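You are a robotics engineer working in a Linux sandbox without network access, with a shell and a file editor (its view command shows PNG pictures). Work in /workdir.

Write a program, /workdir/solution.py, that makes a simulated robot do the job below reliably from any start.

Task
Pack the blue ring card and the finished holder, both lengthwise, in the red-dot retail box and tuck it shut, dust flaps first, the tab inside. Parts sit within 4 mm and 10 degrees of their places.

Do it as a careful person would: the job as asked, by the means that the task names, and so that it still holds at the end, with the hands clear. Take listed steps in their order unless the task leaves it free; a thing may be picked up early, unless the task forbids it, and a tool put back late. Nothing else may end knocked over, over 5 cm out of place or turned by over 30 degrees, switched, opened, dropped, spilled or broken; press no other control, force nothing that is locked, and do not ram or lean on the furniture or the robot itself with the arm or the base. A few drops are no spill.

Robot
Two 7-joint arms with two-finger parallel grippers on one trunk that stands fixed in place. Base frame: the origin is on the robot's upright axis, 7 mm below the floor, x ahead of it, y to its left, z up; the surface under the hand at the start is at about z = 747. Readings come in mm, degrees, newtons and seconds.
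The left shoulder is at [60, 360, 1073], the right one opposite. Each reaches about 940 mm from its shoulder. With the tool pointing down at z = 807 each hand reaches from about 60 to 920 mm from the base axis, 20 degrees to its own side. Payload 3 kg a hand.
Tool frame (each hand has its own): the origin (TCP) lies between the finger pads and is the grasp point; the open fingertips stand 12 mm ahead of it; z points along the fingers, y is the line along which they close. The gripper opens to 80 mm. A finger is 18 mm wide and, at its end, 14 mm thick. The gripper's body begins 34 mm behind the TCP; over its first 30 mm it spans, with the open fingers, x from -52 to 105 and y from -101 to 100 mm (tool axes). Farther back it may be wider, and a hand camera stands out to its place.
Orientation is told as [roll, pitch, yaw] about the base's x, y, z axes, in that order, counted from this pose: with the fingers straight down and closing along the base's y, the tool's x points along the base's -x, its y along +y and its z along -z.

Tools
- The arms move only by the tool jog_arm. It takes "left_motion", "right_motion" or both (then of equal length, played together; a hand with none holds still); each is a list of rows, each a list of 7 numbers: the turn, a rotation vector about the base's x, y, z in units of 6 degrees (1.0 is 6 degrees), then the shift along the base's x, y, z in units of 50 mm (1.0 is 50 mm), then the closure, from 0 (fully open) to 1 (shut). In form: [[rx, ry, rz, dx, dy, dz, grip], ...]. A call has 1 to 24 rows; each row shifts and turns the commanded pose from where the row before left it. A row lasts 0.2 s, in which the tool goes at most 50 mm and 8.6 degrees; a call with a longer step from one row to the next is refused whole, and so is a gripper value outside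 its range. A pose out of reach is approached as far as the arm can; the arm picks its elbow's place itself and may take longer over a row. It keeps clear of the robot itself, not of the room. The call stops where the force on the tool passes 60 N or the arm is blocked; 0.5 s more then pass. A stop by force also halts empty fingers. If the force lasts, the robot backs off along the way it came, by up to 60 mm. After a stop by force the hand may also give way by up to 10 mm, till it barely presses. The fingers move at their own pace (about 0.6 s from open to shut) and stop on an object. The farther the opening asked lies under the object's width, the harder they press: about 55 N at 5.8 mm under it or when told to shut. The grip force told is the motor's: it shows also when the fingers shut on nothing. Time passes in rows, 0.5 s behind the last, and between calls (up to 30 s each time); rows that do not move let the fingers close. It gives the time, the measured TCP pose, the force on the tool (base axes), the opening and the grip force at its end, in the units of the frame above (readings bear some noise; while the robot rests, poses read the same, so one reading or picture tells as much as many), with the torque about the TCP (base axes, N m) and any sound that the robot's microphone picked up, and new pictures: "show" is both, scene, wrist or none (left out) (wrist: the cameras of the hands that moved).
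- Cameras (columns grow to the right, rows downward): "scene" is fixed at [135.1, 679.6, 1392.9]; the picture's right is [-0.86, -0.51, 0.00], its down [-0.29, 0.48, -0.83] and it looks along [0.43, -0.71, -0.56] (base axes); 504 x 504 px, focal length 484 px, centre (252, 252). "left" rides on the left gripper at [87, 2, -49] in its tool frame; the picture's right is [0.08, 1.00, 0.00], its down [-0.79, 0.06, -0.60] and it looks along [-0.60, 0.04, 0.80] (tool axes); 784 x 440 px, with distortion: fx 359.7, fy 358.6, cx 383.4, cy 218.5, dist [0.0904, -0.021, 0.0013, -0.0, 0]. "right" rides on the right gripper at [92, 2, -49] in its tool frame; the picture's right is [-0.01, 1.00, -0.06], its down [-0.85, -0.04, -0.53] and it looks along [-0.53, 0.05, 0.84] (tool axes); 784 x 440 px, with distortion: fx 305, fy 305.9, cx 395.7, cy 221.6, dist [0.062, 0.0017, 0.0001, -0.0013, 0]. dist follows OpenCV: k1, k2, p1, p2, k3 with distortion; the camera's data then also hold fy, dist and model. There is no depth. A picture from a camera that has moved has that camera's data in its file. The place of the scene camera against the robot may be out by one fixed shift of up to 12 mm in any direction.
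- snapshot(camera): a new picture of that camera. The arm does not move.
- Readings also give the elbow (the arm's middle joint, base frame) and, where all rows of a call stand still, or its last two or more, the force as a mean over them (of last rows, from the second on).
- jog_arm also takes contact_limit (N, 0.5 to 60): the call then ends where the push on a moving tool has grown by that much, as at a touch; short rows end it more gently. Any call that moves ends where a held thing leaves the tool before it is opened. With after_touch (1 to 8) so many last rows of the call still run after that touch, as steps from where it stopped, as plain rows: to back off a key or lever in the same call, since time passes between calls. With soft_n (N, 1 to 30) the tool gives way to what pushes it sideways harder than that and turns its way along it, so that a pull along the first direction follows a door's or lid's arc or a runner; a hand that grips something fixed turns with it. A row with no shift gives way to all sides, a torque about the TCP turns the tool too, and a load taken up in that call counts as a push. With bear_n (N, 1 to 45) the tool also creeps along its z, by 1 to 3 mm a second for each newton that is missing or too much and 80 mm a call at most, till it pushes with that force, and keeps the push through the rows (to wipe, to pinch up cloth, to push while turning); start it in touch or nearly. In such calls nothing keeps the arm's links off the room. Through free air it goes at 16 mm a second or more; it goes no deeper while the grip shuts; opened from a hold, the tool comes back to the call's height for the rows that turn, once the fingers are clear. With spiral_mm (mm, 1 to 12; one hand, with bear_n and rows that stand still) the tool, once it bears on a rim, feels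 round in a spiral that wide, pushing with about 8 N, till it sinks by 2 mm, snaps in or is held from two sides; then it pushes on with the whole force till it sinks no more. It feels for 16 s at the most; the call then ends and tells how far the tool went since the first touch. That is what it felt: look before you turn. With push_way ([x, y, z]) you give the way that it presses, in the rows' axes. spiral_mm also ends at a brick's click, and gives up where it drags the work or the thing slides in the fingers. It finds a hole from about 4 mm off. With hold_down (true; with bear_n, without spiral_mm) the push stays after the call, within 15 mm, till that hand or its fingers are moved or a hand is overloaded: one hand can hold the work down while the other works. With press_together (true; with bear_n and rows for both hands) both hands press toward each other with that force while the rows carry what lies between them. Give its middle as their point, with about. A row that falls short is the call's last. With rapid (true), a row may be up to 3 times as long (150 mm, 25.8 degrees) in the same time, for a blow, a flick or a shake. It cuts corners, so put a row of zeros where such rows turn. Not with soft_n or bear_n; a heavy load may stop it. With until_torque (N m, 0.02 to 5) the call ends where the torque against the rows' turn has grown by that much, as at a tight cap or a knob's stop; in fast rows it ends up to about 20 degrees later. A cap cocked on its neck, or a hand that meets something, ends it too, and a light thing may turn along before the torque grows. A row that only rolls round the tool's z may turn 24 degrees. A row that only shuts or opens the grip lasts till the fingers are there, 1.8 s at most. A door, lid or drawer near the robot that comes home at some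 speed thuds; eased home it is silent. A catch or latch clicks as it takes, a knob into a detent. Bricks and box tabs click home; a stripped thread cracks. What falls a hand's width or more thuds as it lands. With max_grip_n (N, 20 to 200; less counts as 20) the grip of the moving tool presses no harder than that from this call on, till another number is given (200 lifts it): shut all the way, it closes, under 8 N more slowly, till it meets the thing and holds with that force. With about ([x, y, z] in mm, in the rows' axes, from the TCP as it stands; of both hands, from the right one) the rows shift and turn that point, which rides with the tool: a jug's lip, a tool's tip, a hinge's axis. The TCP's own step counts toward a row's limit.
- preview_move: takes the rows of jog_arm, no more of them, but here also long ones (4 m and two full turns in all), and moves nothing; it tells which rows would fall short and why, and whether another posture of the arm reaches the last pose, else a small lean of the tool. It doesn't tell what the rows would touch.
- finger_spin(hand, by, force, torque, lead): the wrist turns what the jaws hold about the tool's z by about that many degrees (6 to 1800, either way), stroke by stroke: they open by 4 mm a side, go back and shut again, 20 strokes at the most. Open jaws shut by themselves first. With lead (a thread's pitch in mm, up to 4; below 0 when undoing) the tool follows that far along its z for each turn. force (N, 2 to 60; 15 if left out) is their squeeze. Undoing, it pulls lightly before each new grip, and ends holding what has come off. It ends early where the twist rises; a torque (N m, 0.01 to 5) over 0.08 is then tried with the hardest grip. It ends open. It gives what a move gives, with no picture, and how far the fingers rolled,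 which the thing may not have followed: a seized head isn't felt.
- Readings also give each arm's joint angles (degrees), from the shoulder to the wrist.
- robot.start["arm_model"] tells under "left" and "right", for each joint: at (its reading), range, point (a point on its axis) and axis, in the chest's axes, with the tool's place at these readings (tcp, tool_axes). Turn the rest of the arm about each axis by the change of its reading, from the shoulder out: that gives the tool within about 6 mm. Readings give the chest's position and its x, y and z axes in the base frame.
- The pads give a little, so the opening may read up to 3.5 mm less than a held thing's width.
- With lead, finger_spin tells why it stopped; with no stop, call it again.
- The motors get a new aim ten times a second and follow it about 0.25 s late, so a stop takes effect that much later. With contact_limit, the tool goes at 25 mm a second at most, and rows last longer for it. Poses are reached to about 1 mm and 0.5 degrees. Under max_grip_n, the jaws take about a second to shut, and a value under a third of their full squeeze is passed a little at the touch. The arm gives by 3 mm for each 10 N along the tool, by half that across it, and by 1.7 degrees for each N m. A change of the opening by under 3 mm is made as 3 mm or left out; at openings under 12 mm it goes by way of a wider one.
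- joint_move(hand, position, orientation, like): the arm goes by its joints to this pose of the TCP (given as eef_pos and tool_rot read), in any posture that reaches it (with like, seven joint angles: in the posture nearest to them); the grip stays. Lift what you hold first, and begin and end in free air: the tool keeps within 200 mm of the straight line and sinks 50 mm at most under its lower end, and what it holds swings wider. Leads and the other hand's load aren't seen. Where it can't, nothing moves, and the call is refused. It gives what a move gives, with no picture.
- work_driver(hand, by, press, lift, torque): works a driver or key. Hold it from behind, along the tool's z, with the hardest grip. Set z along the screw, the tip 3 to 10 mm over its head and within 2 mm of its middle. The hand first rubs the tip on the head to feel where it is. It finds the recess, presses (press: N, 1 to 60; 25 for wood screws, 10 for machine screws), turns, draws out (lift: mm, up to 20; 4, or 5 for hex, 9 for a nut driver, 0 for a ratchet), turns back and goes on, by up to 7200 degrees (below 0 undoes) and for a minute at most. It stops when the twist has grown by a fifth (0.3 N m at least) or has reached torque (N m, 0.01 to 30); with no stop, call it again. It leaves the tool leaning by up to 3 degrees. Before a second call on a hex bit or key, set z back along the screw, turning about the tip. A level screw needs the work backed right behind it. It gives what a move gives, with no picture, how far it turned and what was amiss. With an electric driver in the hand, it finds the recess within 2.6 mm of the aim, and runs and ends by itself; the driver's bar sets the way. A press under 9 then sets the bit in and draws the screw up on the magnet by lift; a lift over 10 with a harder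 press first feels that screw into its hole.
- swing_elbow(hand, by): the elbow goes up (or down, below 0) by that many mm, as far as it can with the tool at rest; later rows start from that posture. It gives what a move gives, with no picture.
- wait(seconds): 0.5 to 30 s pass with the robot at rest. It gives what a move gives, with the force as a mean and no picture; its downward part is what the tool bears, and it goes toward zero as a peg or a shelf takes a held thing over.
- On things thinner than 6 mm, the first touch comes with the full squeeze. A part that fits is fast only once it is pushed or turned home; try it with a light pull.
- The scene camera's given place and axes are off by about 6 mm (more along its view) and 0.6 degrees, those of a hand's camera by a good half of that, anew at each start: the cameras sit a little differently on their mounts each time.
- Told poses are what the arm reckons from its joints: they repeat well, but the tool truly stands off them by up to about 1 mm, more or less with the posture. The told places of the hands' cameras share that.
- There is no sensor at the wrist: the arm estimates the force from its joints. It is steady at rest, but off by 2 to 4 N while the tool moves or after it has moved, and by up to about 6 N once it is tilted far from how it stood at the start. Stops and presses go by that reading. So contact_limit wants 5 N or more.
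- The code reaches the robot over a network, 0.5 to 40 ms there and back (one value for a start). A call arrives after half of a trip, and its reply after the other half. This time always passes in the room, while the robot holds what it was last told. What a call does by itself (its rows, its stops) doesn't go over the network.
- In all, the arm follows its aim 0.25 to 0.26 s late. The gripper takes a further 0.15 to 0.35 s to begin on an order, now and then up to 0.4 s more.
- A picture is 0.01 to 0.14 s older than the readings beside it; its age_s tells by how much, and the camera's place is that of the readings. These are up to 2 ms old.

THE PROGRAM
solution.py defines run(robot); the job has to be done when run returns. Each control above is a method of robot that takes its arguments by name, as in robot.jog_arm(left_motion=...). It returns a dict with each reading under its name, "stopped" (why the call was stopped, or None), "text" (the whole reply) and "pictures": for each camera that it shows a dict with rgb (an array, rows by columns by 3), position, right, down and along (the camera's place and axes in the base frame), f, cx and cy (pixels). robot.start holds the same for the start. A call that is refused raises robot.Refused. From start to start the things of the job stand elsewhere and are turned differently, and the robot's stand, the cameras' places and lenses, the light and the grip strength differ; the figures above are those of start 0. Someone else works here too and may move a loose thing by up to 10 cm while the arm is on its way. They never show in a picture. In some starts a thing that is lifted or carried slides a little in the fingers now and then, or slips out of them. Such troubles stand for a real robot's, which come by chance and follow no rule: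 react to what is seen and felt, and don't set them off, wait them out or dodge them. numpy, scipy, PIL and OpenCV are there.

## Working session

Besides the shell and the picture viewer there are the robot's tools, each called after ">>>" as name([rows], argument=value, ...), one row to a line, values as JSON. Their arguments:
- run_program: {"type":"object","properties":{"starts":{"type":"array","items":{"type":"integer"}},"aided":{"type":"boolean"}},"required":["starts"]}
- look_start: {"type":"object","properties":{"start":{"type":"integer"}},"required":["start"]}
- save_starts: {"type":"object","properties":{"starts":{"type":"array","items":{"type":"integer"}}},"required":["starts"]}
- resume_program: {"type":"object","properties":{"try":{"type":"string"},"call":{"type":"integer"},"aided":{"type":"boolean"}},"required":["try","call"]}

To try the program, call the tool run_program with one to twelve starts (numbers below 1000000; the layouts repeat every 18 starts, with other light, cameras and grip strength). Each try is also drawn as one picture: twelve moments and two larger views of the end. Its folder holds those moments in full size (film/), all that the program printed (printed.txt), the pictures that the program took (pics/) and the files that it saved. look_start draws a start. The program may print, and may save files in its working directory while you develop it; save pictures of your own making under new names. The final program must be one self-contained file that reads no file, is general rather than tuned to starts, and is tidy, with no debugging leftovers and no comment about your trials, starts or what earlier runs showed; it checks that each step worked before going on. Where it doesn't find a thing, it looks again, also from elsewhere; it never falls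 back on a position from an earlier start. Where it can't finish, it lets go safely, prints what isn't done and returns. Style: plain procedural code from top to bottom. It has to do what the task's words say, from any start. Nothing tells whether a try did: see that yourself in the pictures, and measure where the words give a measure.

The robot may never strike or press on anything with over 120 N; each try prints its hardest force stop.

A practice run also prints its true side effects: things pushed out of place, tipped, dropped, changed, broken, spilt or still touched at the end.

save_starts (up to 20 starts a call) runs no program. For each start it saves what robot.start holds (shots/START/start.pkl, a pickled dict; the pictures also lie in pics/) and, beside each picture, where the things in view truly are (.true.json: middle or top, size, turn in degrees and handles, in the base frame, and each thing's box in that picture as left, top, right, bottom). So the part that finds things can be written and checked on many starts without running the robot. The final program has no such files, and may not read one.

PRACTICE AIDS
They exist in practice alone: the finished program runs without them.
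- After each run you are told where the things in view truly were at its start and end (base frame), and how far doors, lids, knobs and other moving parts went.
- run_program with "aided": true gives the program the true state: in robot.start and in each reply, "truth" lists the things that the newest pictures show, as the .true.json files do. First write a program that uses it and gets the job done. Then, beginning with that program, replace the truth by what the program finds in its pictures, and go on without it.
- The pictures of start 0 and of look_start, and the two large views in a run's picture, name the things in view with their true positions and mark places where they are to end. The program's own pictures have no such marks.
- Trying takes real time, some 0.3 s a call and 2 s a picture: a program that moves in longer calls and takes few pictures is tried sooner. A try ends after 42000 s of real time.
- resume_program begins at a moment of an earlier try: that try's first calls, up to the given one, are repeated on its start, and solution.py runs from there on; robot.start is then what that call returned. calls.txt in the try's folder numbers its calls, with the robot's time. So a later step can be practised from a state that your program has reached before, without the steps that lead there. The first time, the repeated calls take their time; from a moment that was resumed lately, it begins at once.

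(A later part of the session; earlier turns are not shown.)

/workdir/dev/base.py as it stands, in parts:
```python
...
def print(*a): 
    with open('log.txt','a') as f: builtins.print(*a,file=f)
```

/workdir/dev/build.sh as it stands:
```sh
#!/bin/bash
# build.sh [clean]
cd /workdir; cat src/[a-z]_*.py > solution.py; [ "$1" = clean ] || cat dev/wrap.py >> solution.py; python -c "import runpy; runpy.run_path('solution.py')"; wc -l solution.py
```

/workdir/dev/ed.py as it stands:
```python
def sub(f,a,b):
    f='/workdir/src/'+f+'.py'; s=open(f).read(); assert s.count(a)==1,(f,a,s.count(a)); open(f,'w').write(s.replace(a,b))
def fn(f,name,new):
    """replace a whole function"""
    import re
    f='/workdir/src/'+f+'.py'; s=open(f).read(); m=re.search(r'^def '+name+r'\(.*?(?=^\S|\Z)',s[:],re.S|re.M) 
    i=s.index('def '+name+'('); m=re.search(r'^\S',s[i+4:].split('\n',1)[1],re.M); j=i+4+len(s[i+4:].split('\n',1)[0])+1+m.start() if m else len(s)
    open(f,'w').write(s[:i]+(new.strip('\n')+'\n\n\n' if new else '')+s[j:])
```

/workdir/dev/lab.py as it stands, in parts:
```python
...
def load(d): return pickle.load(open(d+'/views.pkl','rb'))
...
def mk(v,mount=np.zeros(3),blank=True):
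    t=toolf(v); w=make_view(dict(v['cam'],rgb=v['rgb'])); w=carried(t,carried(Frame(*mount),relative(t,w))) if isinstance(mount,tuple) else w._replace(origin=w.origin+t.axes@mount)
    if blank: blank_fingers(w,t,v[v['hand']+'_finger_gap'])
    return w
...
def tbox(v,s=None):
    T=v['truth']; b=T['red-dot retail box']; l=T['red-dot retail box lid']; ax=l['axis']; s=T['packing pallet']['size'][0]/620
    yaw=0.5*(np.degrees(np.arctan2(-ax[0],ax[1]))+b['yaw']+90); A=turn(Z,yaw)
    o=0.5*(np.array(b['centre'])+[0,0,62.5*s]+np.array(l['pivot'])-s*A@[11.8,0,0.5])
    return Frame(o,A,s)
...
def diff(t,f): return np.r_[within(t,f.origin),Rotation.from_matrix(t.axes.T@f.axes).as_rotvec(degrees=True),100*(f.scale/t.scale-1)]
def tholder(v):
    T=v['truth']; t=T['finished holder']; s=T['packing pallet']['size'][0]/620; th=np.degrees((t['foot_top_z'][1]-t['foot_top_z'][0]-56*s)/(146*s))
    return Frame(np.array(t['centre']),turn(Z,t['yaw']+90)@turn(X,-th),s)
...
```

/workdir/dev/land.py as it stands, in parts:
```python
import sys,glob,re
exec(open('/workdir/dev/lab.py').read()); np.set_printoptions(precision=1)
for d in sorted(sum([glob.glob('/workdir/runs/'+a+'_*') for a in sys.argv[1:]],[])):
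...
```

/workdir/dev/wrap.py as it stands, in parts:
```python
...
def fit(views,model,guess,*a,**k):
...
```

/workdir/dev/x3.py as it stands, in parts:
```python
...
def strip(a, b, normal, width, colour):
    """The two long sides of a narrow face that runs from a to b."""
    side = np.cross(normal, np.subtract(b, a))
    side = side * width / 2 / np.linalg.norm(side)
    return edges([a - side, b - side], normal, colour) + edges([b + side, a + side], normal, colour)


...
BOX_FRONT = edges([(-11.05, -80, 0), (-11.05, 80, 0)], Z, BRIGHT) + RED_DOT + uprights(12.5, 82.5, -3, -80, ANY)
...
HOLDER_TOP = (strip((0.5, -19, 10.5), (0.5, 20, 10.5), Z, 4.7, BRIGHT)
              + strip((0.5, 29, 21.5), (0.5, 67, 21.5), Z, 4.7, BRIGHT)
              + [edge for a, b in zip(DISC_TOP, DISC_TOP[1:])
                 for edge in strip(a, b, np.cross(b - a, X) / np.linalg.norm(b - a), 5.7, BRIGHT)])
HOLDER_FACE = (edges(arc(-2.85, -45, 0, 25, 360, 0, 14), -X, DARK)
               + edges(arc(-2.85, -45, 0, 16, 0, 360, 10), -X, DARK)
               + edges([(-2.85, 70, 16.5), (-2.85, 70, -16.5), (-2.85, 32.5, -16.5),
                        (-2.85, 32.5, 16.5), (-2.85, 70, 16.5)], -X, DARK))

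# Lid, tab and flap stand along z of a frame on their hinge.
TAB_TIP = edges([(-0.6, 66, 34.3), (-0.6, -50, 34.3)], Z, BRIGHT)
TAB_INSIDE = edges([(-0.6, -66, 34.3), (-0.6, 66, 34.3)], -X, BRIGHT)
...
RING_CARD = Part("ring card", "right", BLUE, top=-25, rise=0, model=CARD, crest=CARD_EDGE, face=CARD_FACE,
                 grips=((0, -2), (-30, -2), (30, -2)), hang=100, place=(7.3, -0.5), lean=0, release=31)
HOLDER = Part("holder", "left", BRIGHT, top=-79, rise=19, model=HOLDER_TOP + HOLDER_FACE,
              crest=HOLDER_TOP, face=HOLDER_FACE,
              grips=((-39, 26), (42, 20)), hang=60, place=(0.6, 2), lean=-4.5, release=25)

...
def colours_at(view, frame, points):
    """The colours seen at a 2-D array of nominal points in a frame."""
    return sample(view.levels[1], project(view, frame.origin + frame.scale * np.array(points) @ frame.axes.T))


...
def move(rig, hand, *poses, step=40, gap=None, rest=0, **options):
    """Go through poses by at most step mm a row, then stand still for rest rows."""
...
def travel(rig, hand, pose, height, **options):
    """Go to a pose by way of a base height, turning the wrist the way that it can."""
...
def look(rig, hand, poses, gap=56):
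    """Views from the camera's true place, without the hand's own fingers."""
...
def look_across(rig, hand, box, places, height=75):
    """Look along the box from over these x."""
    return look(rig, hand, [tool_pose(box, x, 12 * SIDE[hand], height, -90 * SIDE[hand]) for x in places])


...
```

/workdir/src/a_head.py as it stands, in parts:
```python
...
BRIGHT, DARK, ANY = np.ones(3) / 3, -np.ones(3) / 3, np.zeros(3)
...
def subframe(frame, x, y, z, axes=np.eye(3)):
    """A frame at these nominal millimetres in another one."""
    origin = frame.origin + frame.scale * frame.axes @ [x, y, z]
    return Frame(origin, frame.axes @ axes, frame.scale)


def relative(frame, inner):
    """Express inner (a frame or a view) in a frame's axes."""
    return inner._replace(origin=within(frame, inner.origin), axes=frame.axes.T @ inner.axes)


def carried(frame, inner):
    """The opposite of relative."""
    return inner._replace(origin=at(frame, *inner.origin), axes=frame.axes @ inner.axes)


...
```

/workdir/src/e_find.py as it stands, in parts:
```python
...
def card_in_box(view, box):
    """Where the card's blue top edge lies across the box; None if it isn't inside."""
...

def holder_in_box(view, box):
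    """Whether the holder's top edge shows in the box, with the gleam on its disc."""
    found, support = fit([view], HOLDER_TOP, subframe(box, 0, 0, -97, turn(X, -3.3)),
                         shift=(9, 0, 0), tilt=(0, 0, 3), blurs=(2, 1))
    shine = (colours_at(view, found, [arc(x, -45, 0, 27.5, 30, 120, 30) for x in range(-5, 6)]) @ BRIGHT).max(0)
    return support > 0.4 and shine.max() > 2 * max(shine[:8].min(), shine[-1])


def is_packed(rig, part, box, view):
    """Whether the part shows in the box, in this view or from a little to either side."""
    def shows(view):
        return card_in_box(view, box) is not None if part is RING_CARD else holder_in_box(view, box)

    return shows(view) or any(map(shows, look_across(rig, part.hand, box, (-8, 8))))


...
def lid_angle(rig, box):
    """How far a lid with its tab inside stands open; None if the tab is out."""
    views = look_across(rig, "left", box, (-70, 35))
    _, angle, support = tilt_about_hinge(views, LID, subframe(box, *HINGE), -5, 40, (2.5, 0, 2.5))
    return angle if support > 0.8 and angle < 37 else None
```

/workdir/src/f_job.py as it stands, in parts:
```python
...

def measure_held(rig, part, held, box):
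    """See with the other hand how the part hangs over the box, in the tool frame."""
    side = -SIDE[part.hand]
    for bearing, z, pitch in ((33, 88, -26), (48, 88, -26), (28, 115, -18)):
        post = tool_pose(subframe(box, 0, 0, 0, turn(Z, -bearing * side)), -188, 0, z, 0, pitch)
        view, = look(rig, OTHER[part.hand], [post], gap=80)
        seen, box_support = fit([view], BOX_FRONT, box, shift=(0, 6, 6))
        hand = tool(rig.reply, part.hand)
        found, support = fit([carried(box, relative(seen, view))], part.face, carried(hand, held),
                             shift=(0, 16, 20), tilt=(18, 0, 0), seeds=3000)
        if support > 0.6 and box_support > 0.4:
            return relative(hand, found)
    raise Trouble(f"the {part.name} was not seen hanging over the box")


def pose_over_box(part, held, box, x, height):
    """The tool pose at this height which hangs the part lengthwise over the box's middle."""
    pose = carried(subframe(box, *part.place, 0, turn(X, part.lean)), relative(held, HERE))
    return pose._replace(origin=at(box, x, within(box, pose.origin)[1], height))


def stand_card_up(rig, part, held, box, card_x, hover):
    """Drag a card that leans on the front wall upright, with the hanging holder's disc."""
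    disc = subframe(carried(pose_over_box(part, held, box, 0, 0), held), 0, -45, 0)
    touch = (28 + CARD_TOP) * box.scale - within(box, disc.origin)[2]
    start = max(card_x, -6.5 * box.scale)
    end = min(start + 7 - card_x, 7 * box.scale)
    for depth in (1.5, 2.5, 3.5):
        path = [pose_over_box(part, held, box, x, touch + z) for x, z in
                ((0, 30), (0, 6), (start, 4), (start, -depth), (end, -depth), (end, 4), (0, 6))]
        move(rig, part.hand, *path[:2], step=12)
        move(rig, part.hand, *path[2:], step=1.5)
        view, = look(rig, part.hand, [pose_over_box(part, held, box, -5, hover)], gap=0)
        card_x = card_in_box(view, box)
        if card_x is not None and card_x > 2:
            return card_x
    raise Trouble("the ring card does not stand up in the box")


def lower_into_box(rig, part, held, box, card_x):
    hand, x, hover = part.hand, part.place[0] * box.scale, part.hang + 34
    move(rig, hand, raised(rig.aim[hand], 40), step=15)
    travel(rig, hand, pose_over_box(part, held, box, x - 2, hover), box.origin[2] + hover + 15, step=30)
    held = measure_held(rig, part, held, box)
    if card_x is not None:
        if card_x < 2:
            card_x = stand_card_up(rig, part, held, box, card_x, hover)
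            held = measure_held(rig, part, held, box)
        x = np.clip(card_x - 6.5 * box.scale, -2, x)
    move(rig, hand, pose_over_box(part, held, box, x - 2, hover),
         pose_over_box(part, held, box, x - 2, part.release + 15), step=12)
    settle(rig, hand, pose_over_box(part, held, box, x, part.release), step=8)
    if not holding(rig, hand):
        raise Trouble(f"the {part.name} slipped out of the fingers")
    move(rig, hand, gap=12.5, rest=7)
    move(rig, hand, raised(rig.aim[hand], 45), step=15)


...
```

```bash
cd /workdir && cat > /tmp/e.py <<'E'
exec(open('/workdir/dev/ed.py').read())
sub('b_models','''                        (-2.85, 32.5, 16.5), (-2.85, 70, 16.5)], -X, DARK))
''','''                        (-2.85, 32.5, 16.5), (-2.85, 70, 16.5)], -X, DARK))
HOLDER_OUTLINE = (strip((-1.85, -16, 0), (-1.85, 20, 0), -X, 20.4, ANY)
                  + strip((-1.85, 32, 0), (-1.85, 67, 0), -X, 42, ANY))
''')
sub('b_models','''crest=HOLDER_TOP, face=HOLDER_FACE,
              grips=((-39, 26), (42, 20)), hang=60, place=(0.6, 2), lean=-4.5, release=25)''','''crest=HOLDER_TOP, face=HOLDER_FACE + HOLDER_OUTLINE,
              grips=((-39, 26), (42, 20)), hang=60, place=(-0.8, 1.5), lean=-4.5, release=23)''')
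fn('e_find','holder_in_box','''
def holder_in_box(view, box):
    """Where the holder lies along the box, by the dark notch at its hinge; None if it isn't seen inside."""
    x, y = np.mgrid[-10:4.0, 5:52.0]
    shade = colours_at(view, box, np.stack([x, y, np.full_like(x, -78)], -1)) @ BRIGHT
    notch = cv2.morphologyEx(cv2.GaussianBlur(shade, (0, 0), 0.8), cv2.MORPH_BLACKHAT, np.ones((1, 15)))
    notch[np.abs(y - 28.3) > 12] = 0
    return (y.flat[notch.argmax()] - 28.3) * box.scale if notch.max() > 0.33 * shade.mean() else None
''')
fn('e_find','is_packed','''
def is_packed(rig, part, box, view):
    """Whether the part shows in the box, in this view or from a little to either side."""
    place_in = card_in_box if part is RING_CARD else holder_in_box
    return (place_in(view, box) is not None
            or any(place_in(other, box) is not None for other in look_across(rig, part.hand, box, (-8, 8))))
''')
sub('e_find','support > 0.8 and angle < 37','support > 0.6 and angle < 37')
sub('f_job','((33, 88, -26), (48, 88, -26), (28, 115, -18))','((33, 95, -33), (48, 95, -33), (28, 115, -24))')
sub('f_job','''        view, = look(rig, part.hand, [pose_over_box(part, held, box, -5, hover)], gap=0)
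        card_x = card_in_box(view, box)
        if card_x is not None and card_x > 2:
            return card_x
''','''        view, = look(rig, part.hand, [pose_over_box(part, held, box, 10, hover)], gap=0)
        card_x = card_in_box(view, box)
        if card_x is None or card_x > 0:  # an upright card is hidden behind the holder
            return
''')
sub('f_job','''    if card_x is not None:
        if card_x < 2:
            card_x = stand_card_up(rig, part, held, box, card_x, hover)
            held = measure_held(rig, part, held, box)
        x = np.clip(card_x - 6.5 * box.scale, -2, x)
    move(rig, hand, pose_over_box(part, held, box, x - 2, hover),
         pose_over_box(part, held, box, x - 2, part.release + 15), step=12)
''','''    if card_x is not None:
        if card_x < 2:
            stand_card_up(rig, part, held, box, card_x, hover)
            held = measure_held(rig, part, held, box)
        x = np.clip(card_x - 7 * box.scale, -1.8, x)
    move(rig, hand, pose_over_box(part, held, box, 0.7 * x, hover),
         pose_over_box(part, held, box, 0.7 * x, part.release + 15), step=12)
''')
sub('f_job','travel(rig, hand, pose_over_box(part, held, box, x - 2, hover)','travel(rig, hand, pose_over_box(part, held, box, 0.7 * x, hover)')
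E
python /tmp/e.py && dev/build.sh && cat > /tmp/a.py <<'E'
exec(open('/workdir/dev/lab.py').read())
R=[]
for d in sorted(glob.glob('runs/026_*')+glob.glob('runs/031_*')):
    L=load(d); V=[v for v in L if v['tag']=='measure_held' and v['hand']=='right']
    for v in V[:1]:
        w=mk(v,v['mount']); b=tbox(v); h=tholder(v)
        seen,q0=fit([w],BOX_FRONT,b,shift=(0,6,6)); w2=carried(b,relative(seen,w))
        f,q=fit([w2],HOLDER.face,subframe(h,0,2,2),shift=(0,16,20),tilt=(18,0,0),seeds=3000)
        R.append([*diff(h,f)[1:4],q])
print(np.round(R,1).T)
E
python /tmp/a.py; grep -h " LID " runs/02[456]_*/log.txt runs/031_*/log.txt | awk '{print $4}' | sort -n | tr '\n' ' '
```

```text
947 solution.py
[[ 1.4  1.4  1.2 -0.   0.6 -0.3  0.3  1.6  0.3  0.3  0.4  0.3  0.6  0.8  0.3  0.5  1.1  0.3  0.2  0.7  0.6 -0.3 -0.4  0.1]
 [-0.2  1.  -0.4 -0.3 -0.7 -0.9 -0.8  0.6 -0.4 -0.7 -0.8 -0.5 -0.3 -0.4 -0.4 -0.4  0.4 -0.8 -0.6 -0.2 -0.3 -1.1 -0.7 -0.6]
 [-0.4  1.6 -0.2  0.2  0.3  0.3 -0.3  0.8 -0.4  0.5  0.1  1.3  0.1 -0.1 -0.1 -0.1  1.4  0.4  0.5  0.1 -0.3  0.  -0.2  0.5]
 [ 0.9  0.9  0.9  0.9  0.9  0.8  0.9  0.8  0.9  0.9  0.9  0.8  0.9  0.9  1.   0.9  0.8  0.9  0.8  0.9  0.9  0.8  0.9  0.9]]
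0.35 0.79 0.79 0.84 0.84 0.85 0.85 0.86 0.88 0.89 0.92 0.92 0.92 0.93 0.94 0.94 0.94 0.94 0.95 0.95 0.96 0.96 0.96 0.96 0.96 0.96 0.97 0.97 0.97 0.97 0.97 0.97 0.97 0.98 0.98 0.98 0.98 0.98 0.98 0.99 0.99 0.99 0.99 0.99 0.99 0.99 0.99 0.99 0.99 1.00 1.00 1.00 1.00 1.00 1.00 1.00 1.00 1.00 1.00 1.00 1.00 
```

>>> run_program(starts=[13,14,15,16,18,25,23,24,26,27,28,29], aided=true)

```text
start 13: the program ran to its end; ended at 395 s after 294 calls; force stops 0; side effects: none; picture: runs/032_start13/film.png
truly, at the start (base frame, mm): ring card middle [514.0, -159.0, 793.0], turned 93.0 degrees; finished holder middle [472.0, 236.0, 770.0], turned -173.0 degrees; red-dot retail box right dust flap middle [603.0, -38.0, 872.0], turned to 92.0 degrees (shut 0.0, open 90.0); red-dot retail box tuck tab middle [612.0, 39.0, 891.0], turned to 20.0 degrees (shut 90.0, open 22.0); red-dot retail box left dust flap middle [595.0, 116.0, 872.0], turned to 92.0 degrees (shut 0.0, open 90.0); red-dot retail box lid middle [611.0, 39.0, 874.0], turned to 100.0 degrees (shut 0.0, open 110.0); green-sealed box middle [631.0, 544.0, 801.0], turned -102.0 degrees; red-sealed box middle [688.0, 530.0, 801.0], turned -102.0 degrees; red-dot retail box middle [599.0, 39.0, 805.0], turned -87.0 degrees; blue-sealed box middle [745.0, 520.0, 801.0], turned -102.0 degrees; ribbed foam stand middle [716.0, 526.0, 751.0], turned -102.0 degrees; packing pallet middle [561.0, 37.0, 759.0], turned -87.0 degrees; orange-sealed box middle [801.0, 506.0, 801.0], turned -102.0 degrees
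truly, at the end (base frame, mm): red-dot retail box right dust flap middle [602.0, -30.0, 863.0], turned to 0.9 degrees (shut 0.0, open 90.0); red-dot retail box lid middle [599.0, 39.0, 864.0], turned to -0.0 degrees (shut 0.0, open 110.0); red-dot retail box middle [598.0, 38.0, 805.0], turned -87.0 degrees; packing pallet middle [561.0, 37.0, 759.0], turned -87.0 degrees; retail box leaflet middle [892.0, 47.0, 867.0], turned -83.0 degrees
truly, parts that move: red-dot retail box right dust flap turns from 0 (shut) to 90 (open) degrees: 92 at the start, 0.6 to 92 on the way, 0.9 at the end; red-dot retail box tuck tab turns from 90 (shut) to 22 (open) degrees: 20 at the start, -0 to 119.2 on the way, 87.8 at the end; red-dot retail box left dust flap turns from 0 (shut) to 90 (open) degrees: 92 at the start, -0 to 92 on the way, 0.9 at the end; red-dot retail box lid turns from 0 (shut) to 110 (open) degrees: 100 at the start, -0 to 175 on the way, -0 at the end
The card and the holder are packed, and the box is tucked shut.

start 14: the program ran to its end; ended at 413 s after 334 calls; force stops 0; side effects: none; picture: runs/032_start14/film.png
truly, at the start (base frame, mm): ring card middle [446.0, -104.0, 795.0], turned 95.0 degrees; finished holder middle [418.0, 282.0, 770.0], turned 154.0 degrees; red-dot retail box right dust flap middle [534.0, 25.0, 877.0], turned to 92.0 degrees (shut 0.0, open 90.0); red-dot retail box tuck tab middle [541.0, 107.0, 897.0], turned to 20.0 degrees (shut 90.0, open 22.0); red-dot retail box lid middle [540.0, 107.0, 880.0], turned to 100.0 degrees (shut 0.0, open 110.0); red-dot retail box left dust flap middle [520.0, 186.0, 877.0], turned to 92.0 degrees (shut 0.0, open 90.0); red-dot retail box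 middle [527.0, 106.0, 807.0], turned -85.0 degrees; packing pallet middle [487.0, 102.0, 759.0], turned -85.0 degrees; green-sealed box middle [606.0, 619.0, 800.0], turned -95.0 degrees
truly, at the end (base frame, mm): ring card middle [532.0, 104.0, 798.0], turned 95.0 degrees; finished holder middle [421.0, 287.0, 770.0], turned 156.0 degrees; red-dot retail box tuck tab middle [558.0, 109.0, 889.0], turned to 11.9 degrees (shut 90.0, open 22.0); red-dot retail box lid middle [545.0, 108.0, 876.0], turned to 139.3 degrees (shut 0.0, open 110.0); red-dot retail box left dust flap middle [519.0, 187.0, 877.0], turned to 91.0 degrees (shut 0.0, open 90.0); red-dot retail box right dust flap middle [533.0, 26.0, 877.0], turned to 91.0 degrees (shut 0.0, open 90.0); red-dot retail box middle [526.0, 106.0, 807.0], turned -85.0 degrees; packing pallet middle [487.0, 102.0, 759.0], turned -85.0 degrees; retail box leaflet middle [785.0, 213.0, 866.0], turned -75.0 degrees
truly, parts that move: red-dot retail box right dust flap turns from 0 (shut) to 90 (open) degrees: 92 at the start, 91 to 92 on the way, 91 at the end; red-dot retail box tuck tab turns from 90 (shut) to 22 (open) degrees: 20 at the start, -0 to 20 on the way, 11.9 at the end; red-dot retail box lid turns from 0 (shut) to 110 (open) degrees: 100 at the start, 100 to 175 on the way, 139.3 at the end; red-dot retail box left dust flap turns from 0 (shut) to 90 (open) degrees: 92 at the start, 91 to 92 on the way, 91 at the end
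Trying again: the holder was not seen hanging over the box.
Trying again: the holder was not seen hanging over the box.
Trying again: the holder was not seen hanging over the box.
Stopped: the holder is not in the box. Not done: pack the holder, fold the dust flaps, tuck the box shut.

start 15: the program ran to its end; ended at 396 s after 293 calls; force stops 0; side effects: none; picture: runs/032_start15/film.png
truly, at the start (base frame, mm): ring card middle [369.0, -146.0, 803.0], turned 89.0 degrees; finished holder middle [377.0, 232.0, 783.0], turned -91.0 degrees; red-dot retail box left dust flap middle [468.0, 120.0, 881.0], turned to 92.0 degrees (shut 0.0, open 90.0); red-dot retail box tuck tab middle [480.0, 43.0, 900.0], turned to 20.0 degrees (shut 90.0, open 22.0); red-dot retail box lid middle [479.0, 43.0, 884.0], turned to 100.0 degrees (shut 0.0, open 110.0); red-dot retail box right dust flap middle [465.0, -33.0, 881.0], turned to 92.0 degrees (shut 0.0, open 90.0); red-dot retail box middle [466.0, 43.0, 815.0], turned -91.0 degrees; retail box leaflet middle [720.0, 114.0, 878.0], turned -92.0 degrees; packing pallet middle [429.0, 44.0, 770.0], turned -91.0 degrees; orange-sealed box middle [687.0, 454.0, 812.0], turned -124.0 degrees; blue-sealed box middle [640.0, 488.0, 812.0], turned -124.0 degrees
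truly, at the end (base frame, mm): red-dot retail box lid middle [466.0, 42.0, 874.0], turned to -0.0 degrees (shut 0.0, open 110.0); red-dot retail box middle [466.0, 42.0, 815.0], turned -91.0 degrees; retail box leaflet middle [720.0, 114.0, 878.0], turned -92.0 degrees; packing pallet middle [429.0, 44.0, 770.0], turned -91.0 degrees
truly, parts that move: red-dot retail box left dust flap turns from 0 (shut) to 90 (open) degrees: 92 at the start, -0 to 92 on the way, 0.8 at the end; red-dot retail box tuck tab turns from 90 (shut) to 22 (open) degrees: 20 at the start, -0 to 125 on the way, 87.8 at the end; red-dot retail box lid turns from 0 (shut) to 110 (open) degrees: 100 at the start, -0 to 175 on the way, -0 at the end; red-dot retail box right dust flap turns from 0 (shut) to 90 (open) degrees: 92 at the start, -0 to 92 on the way, 0.8 at the end
The card and the holder are packed, and the box is tucked shut.

start 16: the program ran to its end; ended at 396 s after 294 calls; force stops 0; side effects: none; picture: runs/032_start16/film.png
truly, at the start (base frame, mm): ring card middle [465.0, -146.0, 805.0], turned 92.0 degrees; finished holder middle [453.0, 222.0, 782.0], turned 180.0 degrees; red-dot retail box left dust flap middle [549.0, 130.0, 884.0], turned to 92.0 degrees (shut 0.0, open 90.0); red-dot retail box right dust flap middle [556.0, -26.0, 884.0], turned to 92.0 degrees (shut 0.0, open 90.0); red-dot retail box tuck tab middle [566.0, 53.0, 904.0], turned to 20.0 degrees (shut 90.0, open 22.0); red-dot retail box lid middle [565.0, 53.0, 887.0], turned to 100.0 degrees (shut 0.0, open 110.0); red-sealed box middle [704.0, 493.0, 812.0], turned -126.0 degrees; green-sealed box middle [659.0, 529.0, 812.0], turned -126.0 degrees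; blue-sealed box middle [752.0, 460.0, 812.0], turned -126.0 degrees; red-dot retail box middle [552.0, 52.0, 817.0], turned -88.0 degrees; orange-sealed box middle [797.0, 425.0, 812.0], turned -126.0 degrees; ribbed foam stand middle [728.0, 478.0, 763.0], turned -126.0 degrees; packing pallet middle [514.0, 50.0, 771.0], turned -88.0 degrees; retail box leaflet middle [807.0, -7.0, 879.0], turned -93.0 degrees
truly, at the end (base frame, mm): red-dot retail box right dust flap middle [555.0, -17.0, 876.0], turned to 0.8 degrees (shut 0.0, open 90.0); red-dot retail box lid middle [552.0, 52.0, 877.0], turned to -0.0 degrees (shut 0.0, open 110.0); red-dot retail box tuck tab middle [542.0, 52.0, 871.0], turned to 87.8 degrees (shut 90.0, open 22.0); red-dot retail box middle [552.0, 52.0, 817.0], turned -87.0 degrees; packing pallet middle [514.0, 50.0, 771.0], turned -88.0 degrees; retail box leaflet middle [807.0, -7.0, 879.0], turned -93.0 degrees
truly, parts that move: red-dot retail box left dust flap turns from 0 (shut) to 90 (open) degrees: 92 at the start, -0 to 92 on the way, 0.8 at the end; red-dot retail box right dust flap turns from 0 (shut) to 90 (open) degrees: 92 at the start, -0 to 92 on the way, 0.8 at the end; red-dot retail box tuck tab turns from 90 (shut) to 22 (open) degrees: 20 at the start, -0 to 117.7 on the way, 87.8 at the end; red-dot retail box lid turns from 0 (shut) to 110 (open) degrees: 100 at the start, -0 to 175 on the way, -0 at the end
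The card and the holder are packed, and the box is tucked shut.

start 18: the program ran to its end; ended at 399 s after 337 calls; force stops 0; side effects: none; picture: runs/032_start18/film.png
truly, at the start (base frame, mm): ring card middle [456.0, -157.0, 808.0], turned 90.0 degrees; finished holder middle [442.0, 237.0, 784.0], turned -142.0 degrees; red-dot retail box left dust flap middle [553.0, 126.0, 890.0], turned to 92.0 degrees (shut 0.0, open 90.0); red-dot retail box tuck tab middle [567.0, 45.0, 910.0], turned to 20.0 degrees (shut 90.0, open 22.0); red-dot retail box lid middle [567.0, 45.0, 893.0], turned to 100.0 degrees (shut 0.0, open 110.0); red-dot retail box right dust flap middle [554.0, -35.0, 890.0], turned to 92.0 degrees (shut 0.0, open 90.0); red-dot retail box middle [553.0, 45.0, 820.0], turned -90.0 degrees; packing pallet middle [514.0, 45.0, 772.0], turned -90.0 degrees
truly, at the end (base frame, mm): red-dot retail box tuck tab middle [583.0, 45.0, 903.0], turned to 12.0 degrees (shut 90.0, open 22.0); red-dot retail box lid middle [572.0, 45.0, 890.0], turned to 136.4 degrees (shut 0.0, open 110.0); red-dot retail box middle [552.0, 45.0, 820.0], turned -90.0 degrees; red-dot retail box right dust flap middle [553.0, -35.0, 890.0], turned to 91.0 degrees (shut 0.0, open 90.0); packing pallet middle [514.0, 45.0, 772.0], turned -90.0 degrees
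truly, parts that move: red-dot retail box left dust flap turns from 0 (shut) to 90 (open) degrees: 92 at the start, 90.6 to 92 on the way, 90.6 at the end; red-dot retail box tuck tab turns from 90 (shut) to 22 (open) degrees: 20 at the start, -0 to 20 on the way, 12 at the end; red-dot retail box lid turns from 0 (shut) to 110 (open) degrees: 100 at the start, 100 to 175 on the way, 136.4 at the end; red-dot retail box right dust flap turns from 0 (shut) to 90 (open) degrees: 92 at the start, 91 to 92 on the way, 91 at the end; export carton right bottom flap turns from 90 (shut) to 0 (open) degrees: -0 at the start, -0 to -0 on the way, -0 at the end; export carton back bottom flap turns from 90 (shut) to 0 (open) degrees: 0 at the start, 0 to 0 on the way, 0 at the end
Stopped: the holder was not found standing. Not done: pack the holder, fold the dust flaps, tuck the box shut.

start 25: the program ran to its end; ended at 393 s after 293 calls; force stops 0; side effects: none; picture: runs/032_start25/film.png
truly, at the start (base frame, mm): ring card middle [440.0, -191.0, 792.0], turned 89.0 degrees; finished holder middle [450.0, 192.0, 771.0], turned -91.0 degrees; red-dot retail box left dust flap middle [542.0, 78.0, 871.0], turned to 92.0 degrees (shut 0.0, open 90.0); red-dot retail box tuck tab middle [553.0, 0.0, 891.0], turned to 20.0 degrees (shut 90.0, open 22.0); red-dot retail box lid middle [553.0, 0.0, 874.0], turned to 100.0 degrees (shut 0.0, open 110.0); green-sealed box middle [653.0, 463.0, 801.0], turned -79.0 degrees; red-dot retail box middle [540.0, 0.0, 804.0], turned -91.0 degrees; red-sealed box middle [710.0, 472.0, 801.0], turned -79.0 degrees
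truly, at the end (base frame, mm): red-dot retail box lid middle [540.0, 0.0, 864.0], turned to -0.0 degrees (shut 0.0, open 110.0); red-dot retail box middle [539.0, 0.0, 804.0], turned -91.0 degrees; packing pallet middle [502.0, 1.0, 758.0], turned -91.0 degrees; retail box leaflet middle [826.0, 68.0, 866.0], turned -84.0 degrees
truly, parts that move: red-dot retail box left dust flap turns from 0 (shut) to 90 (open) degrees: 92 at the start, -0 to 92 on the way, 0.9 at the end; red-dot retail box tuck tab turns from 90 (shut) to 22 (open) degrees: 20 at the start, -0 to 117.2 on the way, 87.8 at the end; red-dot retail box lid turns from 0 (shut) to 110 (open) degrees: 100 at the start, -0 to 175 on the way, -0 at the end; red-dot retail box right dust flap turns from 0 (shut) to 90 (open) degrees: 92 at the start, -0 to 92 on the way, 0.9 at the end
The card and the holder are packed, and the box is tucked shut.

start 23: the program ran to its end; ended at 381 s after 293 calls; force stops 0; side effects: none; picture: runs/032_start23/film.png
truly, at the start (base frame, mm): ring card middle [400.0, -262.0, 805.0], turned 90.0 degrees; finished holder middle [404.0, 107.0, 782.0], turned 6.0 degrees; red-dot retail box right dust flap middle [494.0, -145.0, 884.0], turned to 92.0 degrees (shut 0.0, open 90.0); red-dot retail box left dust flap middle [493.0, 9.0, 884.0], turned to 92.0 degrees (shut 0.0, open 90.0); red-dot retail box tuck tab middle [507.0, -68.0, 903.0], turned to 20.0 degrees (shut 90.0, open 22.0); red-dot retail box lid middle [506.0, -68.0, 887.0], turned to 100.0 degrees (shut 0.0, open 110.0); retail box leaflet middle [754.0, -126.0, 879.0], turned -82.0 degrees; red-dot retail box middle [493.0, -68.0, 817.0], turned -90.0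 degrees; packing pallet middle [455.0, -68.0, 771.0], turned -90.0 degrees; green-sealed box middle [573.0, 362.0, 814.0], turned -95.0 degrees; red-sealed box middle [631.0, 355.0, 814.0], turned -95.0 degrees; blue-sealed box middle [689.0, 352.0, 814.0], turned -95.0 degrees; orange-sealed box middle [747.0, 345.0, 814.0], turned -95.0 degrees
truly, at the end (base frame, mm): red-dot retail box right dust flap middle [494.0, -137.0, 875.0], turned to 0.9 degrees (shut 0.0, open 90.0); red-dot retail box lid middle [493.0, -68.0, 877.0], turned to -0.0 degrees (shut 0.0, open 110.0); red-dot retail box middle [492.0, -68.0, 817.0], turned -89.0 degrees; packing pallet middle [455.0, -68.0, 771.0], turned -90.0 degrees; retail box leaflet middle [754.0, -126.0, 879.0], turned -82.0 degrees
truly, parts that move: red-dot retail box right dust flap turns from 0 (shut) to 90 (open) degrees: 92 at the start, -0 to 92 on the way, 0.9 at the end; red-dot retail box left dust flap turns from 0 (shut) to 90 (open) degrees: 92 at the start, -0 to 92 on the way, 0.9 at the end; red-dot retail box tuck tab turns from 90 (shut) to 22 (open) degrees: 20 at the start, -0 to 118.5 on the way, 87.8 at the end; red-dot retail box lid turns from 0 (shut) to 110 (open) degrees: 100 at the start, -0 to 175 on the way, -0 at the end; export carton right bottom flap turns from 90 (shut) to 0 (open) degrees: -0 at the start, -0 to -0 on the way, -0 at the end; export carton back bottom flap turns from 90 (shut) to 0 (open) degrees: 0 at the start, 0 to 0 on the way, 0 at the end
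The card and the holder are packed, and the box is tucked shut.

start 24: the program ran to its end; ended at 383 s after 293 calls; force stops 0; side effects: none; picture: runs/032_start24/film.png
truly, at the start (base frame, mm): ring card middle [489.0, -220.0, 799.0], turned 94.0 degrees; finished holder middle [481.0, 159.0, 775.0], turned -25.0 degrees; red-dot retail box left dust flap middle [568.0, 58.0, 878.0], turned to 92.0 degrees (shut 0.0, open 90.0); red-dot retail box tuck tab middle [586.0, -19.0, 897.0], turned to 20.0 degrees (shut 90.0, open 22.0); red-dot retail box right dust flap middle [577.0, -97.0, 878.0], turned to 92.0 degrees (shut 0.0, open 90.0); red-dot retail box lid middle [585.0, -19.0, 881.0], turned to 100.0 degrees (shut 0.0, open 110.0); red-dot retail box middle [572.0, -20.0, 811.0], turned -86.0 degrees; green-sealed box middle [622.0, 416.0, 807.0], turned -97.0 degrees; packing pallet middle [534.0, -22.0, 765.0], turned -86.0 degrees; red-sealed box middle [680.0, 407.0, 807.0], turned -97.0 degrees; blue-sealed box middle [738.0, 402.0, 807.0], turned -97.0 degrees
truly, at the end (base frame, mm): red-dot retail box right dust flap middle [576.0, -89.0, 869.0], turned to 0.8 degrees (shut 0.0, open 90.0); red-dot retail box lid middle [572.0, -20.0, 871.0], turned to -0.0 degrees (shut 0.0, open 110.0); red-dot retail box middle [572.0, -20.0, 811.0], turned -86.0 degrees; packing pallet middle [534.0, -22.0, 765.0], turned -86.0 degrees; retail box leaflet middle [864.0, 37.0, 873.0], turned -92.0 degrees
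truly, parts that move: red-dot retail box left dust flap turns from 0 (shut) to 90 (open) degrees: 92 at the start, -0 to 92 on the way, 0.8 at the end; red-dot retail box tuck tab turns from 90 (shut) to 22 (open) degrees: 20 at the start, -0 to 125 on the way, 87.8 at the end; red-dot retail box right dust flap turns from 0 (shut) to 90 (open) degrees: 92 at the start, -0 to 92 on the way, 0.8 at the end; red-dot retail box lid turns from 0 (shut) to 110 (open) degrees: 100 at the start, -0 to 175 on the way, -0 at the end
The card and the holder are packed, and the box is tucked shut.

start 26: the program ran to its end; ended at 389 s after 293 calls; force stops 0; side effects: none; picture: runs/032_start26/film.png
truly, at the start (base frame, mm): ring card middle [485.0, -308.0, 793.0], turned 84.0 degrees; finished holder middle [524.0, 84.0, 768.0], turned -1.0 degrees; red-dot retail box right dust flap middle [596.0, -195.0, 876.0], turned to 92.0 degrees (shut 0.0, open 90.0); red-dot retail box tuck tab middle [618.0, -116.0, 897.0], turned to 20.0 degrees (shut 90.0, open 22.0); red-dot retail box lid middle [618.0, -115.0, 879.0], turned to 100.0 degrees (shut 0.0, open 110.0); red-dot retail box left dust flap middle [613.0, -33.0, 876.0], turned to 92.0 degrees (shut 0.0, open 90.0); red-dot retail box middle [604.0, -114.0, 805.0], turned -96.0 degrees; packing pallet middle [564.0, -110.0, 757.0], turned -96.0 degrees; green-sealed box middle [699.0, 314.0, 798.0], turned -101.0 degrees; red-sealed box middle [756.0, 301.0, 798.0], turned -101.0 degrees
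truly, at the end (base frame, mm): red-dot retail box right dust flap middle [597.0, -187.0, 867.0], turned to 0.8 degrees (shut 0.0, open 90.0); red-dot retail box lid middle [604.0, -115.0, 868.0], turned to -0.0 degrees (shut 0.0, open 110.0); red-dot retail box middle [603.0, -115.0, 805.0], turned -96.0 degrees; retail box leaflet middle [844.0, -183.0, 864.0], turned -97.0 degrees; packing pallet middle [564.0, -110.0, 757.0], turned -96.0 degrees
truly, parts that move: red-dot retail box right dust flap turns from 0 (shut) to 90 (open) degrees: 92 at the start, -0 to 92 on the way, 0.8 at the end; red-dot retail box tuck tab turns from 90 (shut) to 22 (open) degrees: 20 at the start, -0 to 119.1 on the way, 88.1 at the end; red-dot retail box lid turns from 0 (shut) to 110 (open) degrees: 100 at the start, -0 to 175 on the way, -0 at the end; red-dot retail box left dust flap turns from 0 (shut) to 90 (open) degrees: 92 at the start, -0 to 92 on the way, 0.8 at the end
The card and the holder are packed, and the box is tucked shut.

start 27: the program ran to its end; ended at 383 s after 293 calls; force stops 0; side effects: none; picture: runs/032_start27/film.png
truly, at the start (base frame, mm): ring card middle [415.0, -178.0, 794.0], turned 88.0 degrees; finished holder middle [438.0, 194.0, 773.0], turned -90.0 degrees; red-dot retail box left dust flap middle [533.0, 83.0, 873.0], turned to 92.0 degrees (shut 0.0, open 90.0); red-dot retail box tuck tab middle [547.0, 6.0, 892.0], turned to 20.0 degrees (shut 90.0, open 22.0); red-dot retail box lid middle [546.0, 6.0, 875.0], turned to 100.0 degrees (shut 0.0, open 110.0); red-dot retail box right dust flap middle [534.0, -71.0, 873.0], turned to 92.0 degrees (shut 0.0, open 90.0); green-sealed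 box middle [634.0, 381.0, 803.0], turned -37.0 degrees; red-dot retail box middle [533.0, 6.0, 806.0], turned -90.0 degrees; red-sealed box middle [671.0, 426.0, 803.0], turned -37.0 degrees; packing pallet middle [496.0, 6.0, 760.0], turned -90.0 degrees; blue-sealed box middle [704.0, 473.0, 803.0], turned -37.0 degrees; ribbed foam stand middle [687.0, 450.0, 753.0], turned -37.0 degrees
truly, at the end (base frame, mm): red-dot retail box right dust flap middle [534.0, -63.0, 864.0], turned to 0.9 degrees (shut 0.0, open 90.0); red-dot retail box lid middle [533.0, 6.0, 865.0], turned to -0.0 degrees (shut 0.0, open 110.0); red-dot retail box middle [533.0, 6.0, 806.0], turned -90.0 degrees; packing pallet middle [496.0, 6.0, 760.0], turned -90.0 degrees; retail box leaflet middle [832.0, -35.0, 868.0], turned -83.0 degrees; green-sealed box middle [634.0, 381.0, 803.0], turned -37.0 degrees
truly, parts that move: red-dot retail box left dust flap turns from 0 (shut) to 90 (open) degrees: 92 at the start, -0 to 92 on the way, 0.9 at the end; red-dot retail box tuck tab turns from 90 (shut) to 22 (open) degrees: 20 at the start, -0 to 118.5 on the way, 87.8 at the end; red-dot retail box lid turns from 0 (shut) to 110 (open) degrees: 100 at the start, -0 to 175 on the way, -0 at the end; red-dot retail box right dust flap turns from 0 (shut) to 90 (open) degrees: 92 at the start, -0 to 92 on the way, 0.9 at the end
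The card and the holder are packed, and the box is tucked shut.

start 28: the program ran to its end; ended at 394 s after 302 calls; force stops 0; side effects: none; picture: runs/032_start28/film.png
truly, at the start (base frame, mm): ring card middle [444.0, -207.0, 807.0], turned 93.0 degrees; finished holder middle [432.0, 168.0, 784.0], turned -15.0 degrees; red-dot retail box left dust flap middle [529.0, 77.0, 889.0], turned to 92.0 degrees (shut 0.0, open 90.0); red-dot retail box right dust flap middle [536.0, -83.0, 889.0], turned to 92.0 degrees (shut 0.0, open 90.0); red-dot retail box tuck tab middle [546.0, -2.0, 909.0], turned to 20.0 degrees (shut 90.0, open 22.0); red-dot retail box lid middle [545.0, -3.0, 892.0], turned to 100.0 degrees (shut 0.0, open 110.0); red-dot retail box middle [532.0, -3.0, 820.0], turned -87.0 degrees; green-sealed box middle [619.0, 508.0, 814.0], turned -99.0 degrees; red-sealed box middle [676.0, 496.0, 814.0], turned -99.0 degrees; packing pallet middle [493.0, -5.0, 772.0], turned -87.0 degrees; blue-sealed box middle [733.0, 489.0, 814.0], turned -99.0 degrees; retail box leaflet middle [800.0, 32.0, 880.0], turned -77.0 degrees; ribbed foam stand middle [705.0, 494.0, 764.0], turned -99.0 degrees; orange-sealed box middle [790.0, 478.0, 814.0], turned -99.0 degrees
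truly, at the end (base frame, mm): red-dot retail box right dust flap middle [536.0, -74.0, 880.0], turned to 0.9 degrees (shut 0.0, open 90.0); red-dot retail box lid middle [532.0, -3.0, 881.0], turned to -0.0 degrees (shut 0.0, open 110.0); red-dot retail box tuck tab middle [521.0, -3.0, 875.0], turned to 87.9 degrees (shut 90.0, open 22.0); red-dot retail box middle [531.0, -3.0, 820.0], turned -87.0 degrees; packing pallet middle [493.0, -5.0, 772.0], turned -87.0 degrees; retail box leaflet middle [800.0, 32.0, 880.0], turned -77.0 degrees
truly, parts that move: red-dot retail box left dust flap turns from 0 (shut) to 90 (open) degrees: 92 at the start, -0 to 92 on the way, 0.9 at the end; red-dot retail box right dust flap turns from 0 (shut) to 90 (open) degrees: 92 at the start, -0 to 92 on the way, 0.9 at the end; red-dot retail box tuck tab turns from 90 (shut) to 22 (open) degrees: 20 at the start, -0 to 116 on the way, 87.9 at the end; red-dot retail box lid turns from 0 (shut) to 110 (open) degrees: 100 at the start, -0 to 175 on the way, -0 at the end
The card and the holder are packed, and the box is tucked shut.

start 29: the program ran to its end; ended at 393 s after 294 calls; force stops 0; side effects: none; picture: runs/032_start29/film.png
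truly, at the start (base frame, mm): ring card middle [492.0, -160.0, 807.0], turned 91.0 degrees; finished holder middle [475.0, 210.0, 785.0], turned 36.0 degrees; red-dot retail box right dust flap middle [585.0, -44.0, 885.0], turned to 92.0 degrees (shut 0.0, open 90.0); red-dot retail box tuck tab middle [597.0, 32.0, 904.0], turned to 20.0 degrees (shut 90.0, open 22.0); red-dot retail box lid middle [596.0, 32.0, 888.0], turned to 100.0 degrees (shut 0.0, open 110.0); red-dot retail box left dust flap middle [583.0, 109.0, 885.0], turned to 92.0 degrees (shut 0.0, open 90.0); red-dot retail box middle [583.0, 32.0, 819.0], turned -89.0 degrees; green-sealed box middle [649.0, 450.0, 816.0], turned -98.0 degrees; red-sealed box middle [706.0, 440.0, 816.0], turned -98.0 degrees; packing pallet middle [546.0, 32.0, 774.0], turned -89.0 degrees; blue-sealed box middle [764.0, 434.0, 816.0], turned -98.0 degrees; retail box leaflet middle [875.0, 32.0, 882.0], turned -80.0 degrees
truly, at the end (base frame, mm): red-dot retail box lid middle [584.0, 32.0, 878.0], turned to -0.0 degrees (shut 0.0, open 110.0); red-dot retail box middle [583.0, 32.0, 819.0], turned -89.0 degrees; packing pallet middle [546.0, 32.0, 774.0], turned -89.0 degrees; retail box leaflet middle [875.0, 32.0, 882.0], turned -80.0 degrees
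truly, parts that move: red-dot retail box right dust flap turns from 0 (shut) to 90 (open) degrees: 92 at the start, 0.2 to 92 on the way, 0.8 at the end; red-dot retail box tuck tab turns from 90 (shut) to 22 (open) degrees: 20 at the start, -0 to 114.4 on the way, 87.7 at the end; red-dot retail box lid turns from 0 (shut) to 110 (open) degrees: 100 at the start, -0 to 175 on the way, -0 at the end; red-dot retail box left dust flap turns from 0 (shut) to 90 (open) degrees: 92 at the start, 0.5 to 92 on the way, 0.8 at the end
The card and the holder are packed, and the box is tucked shut.
```

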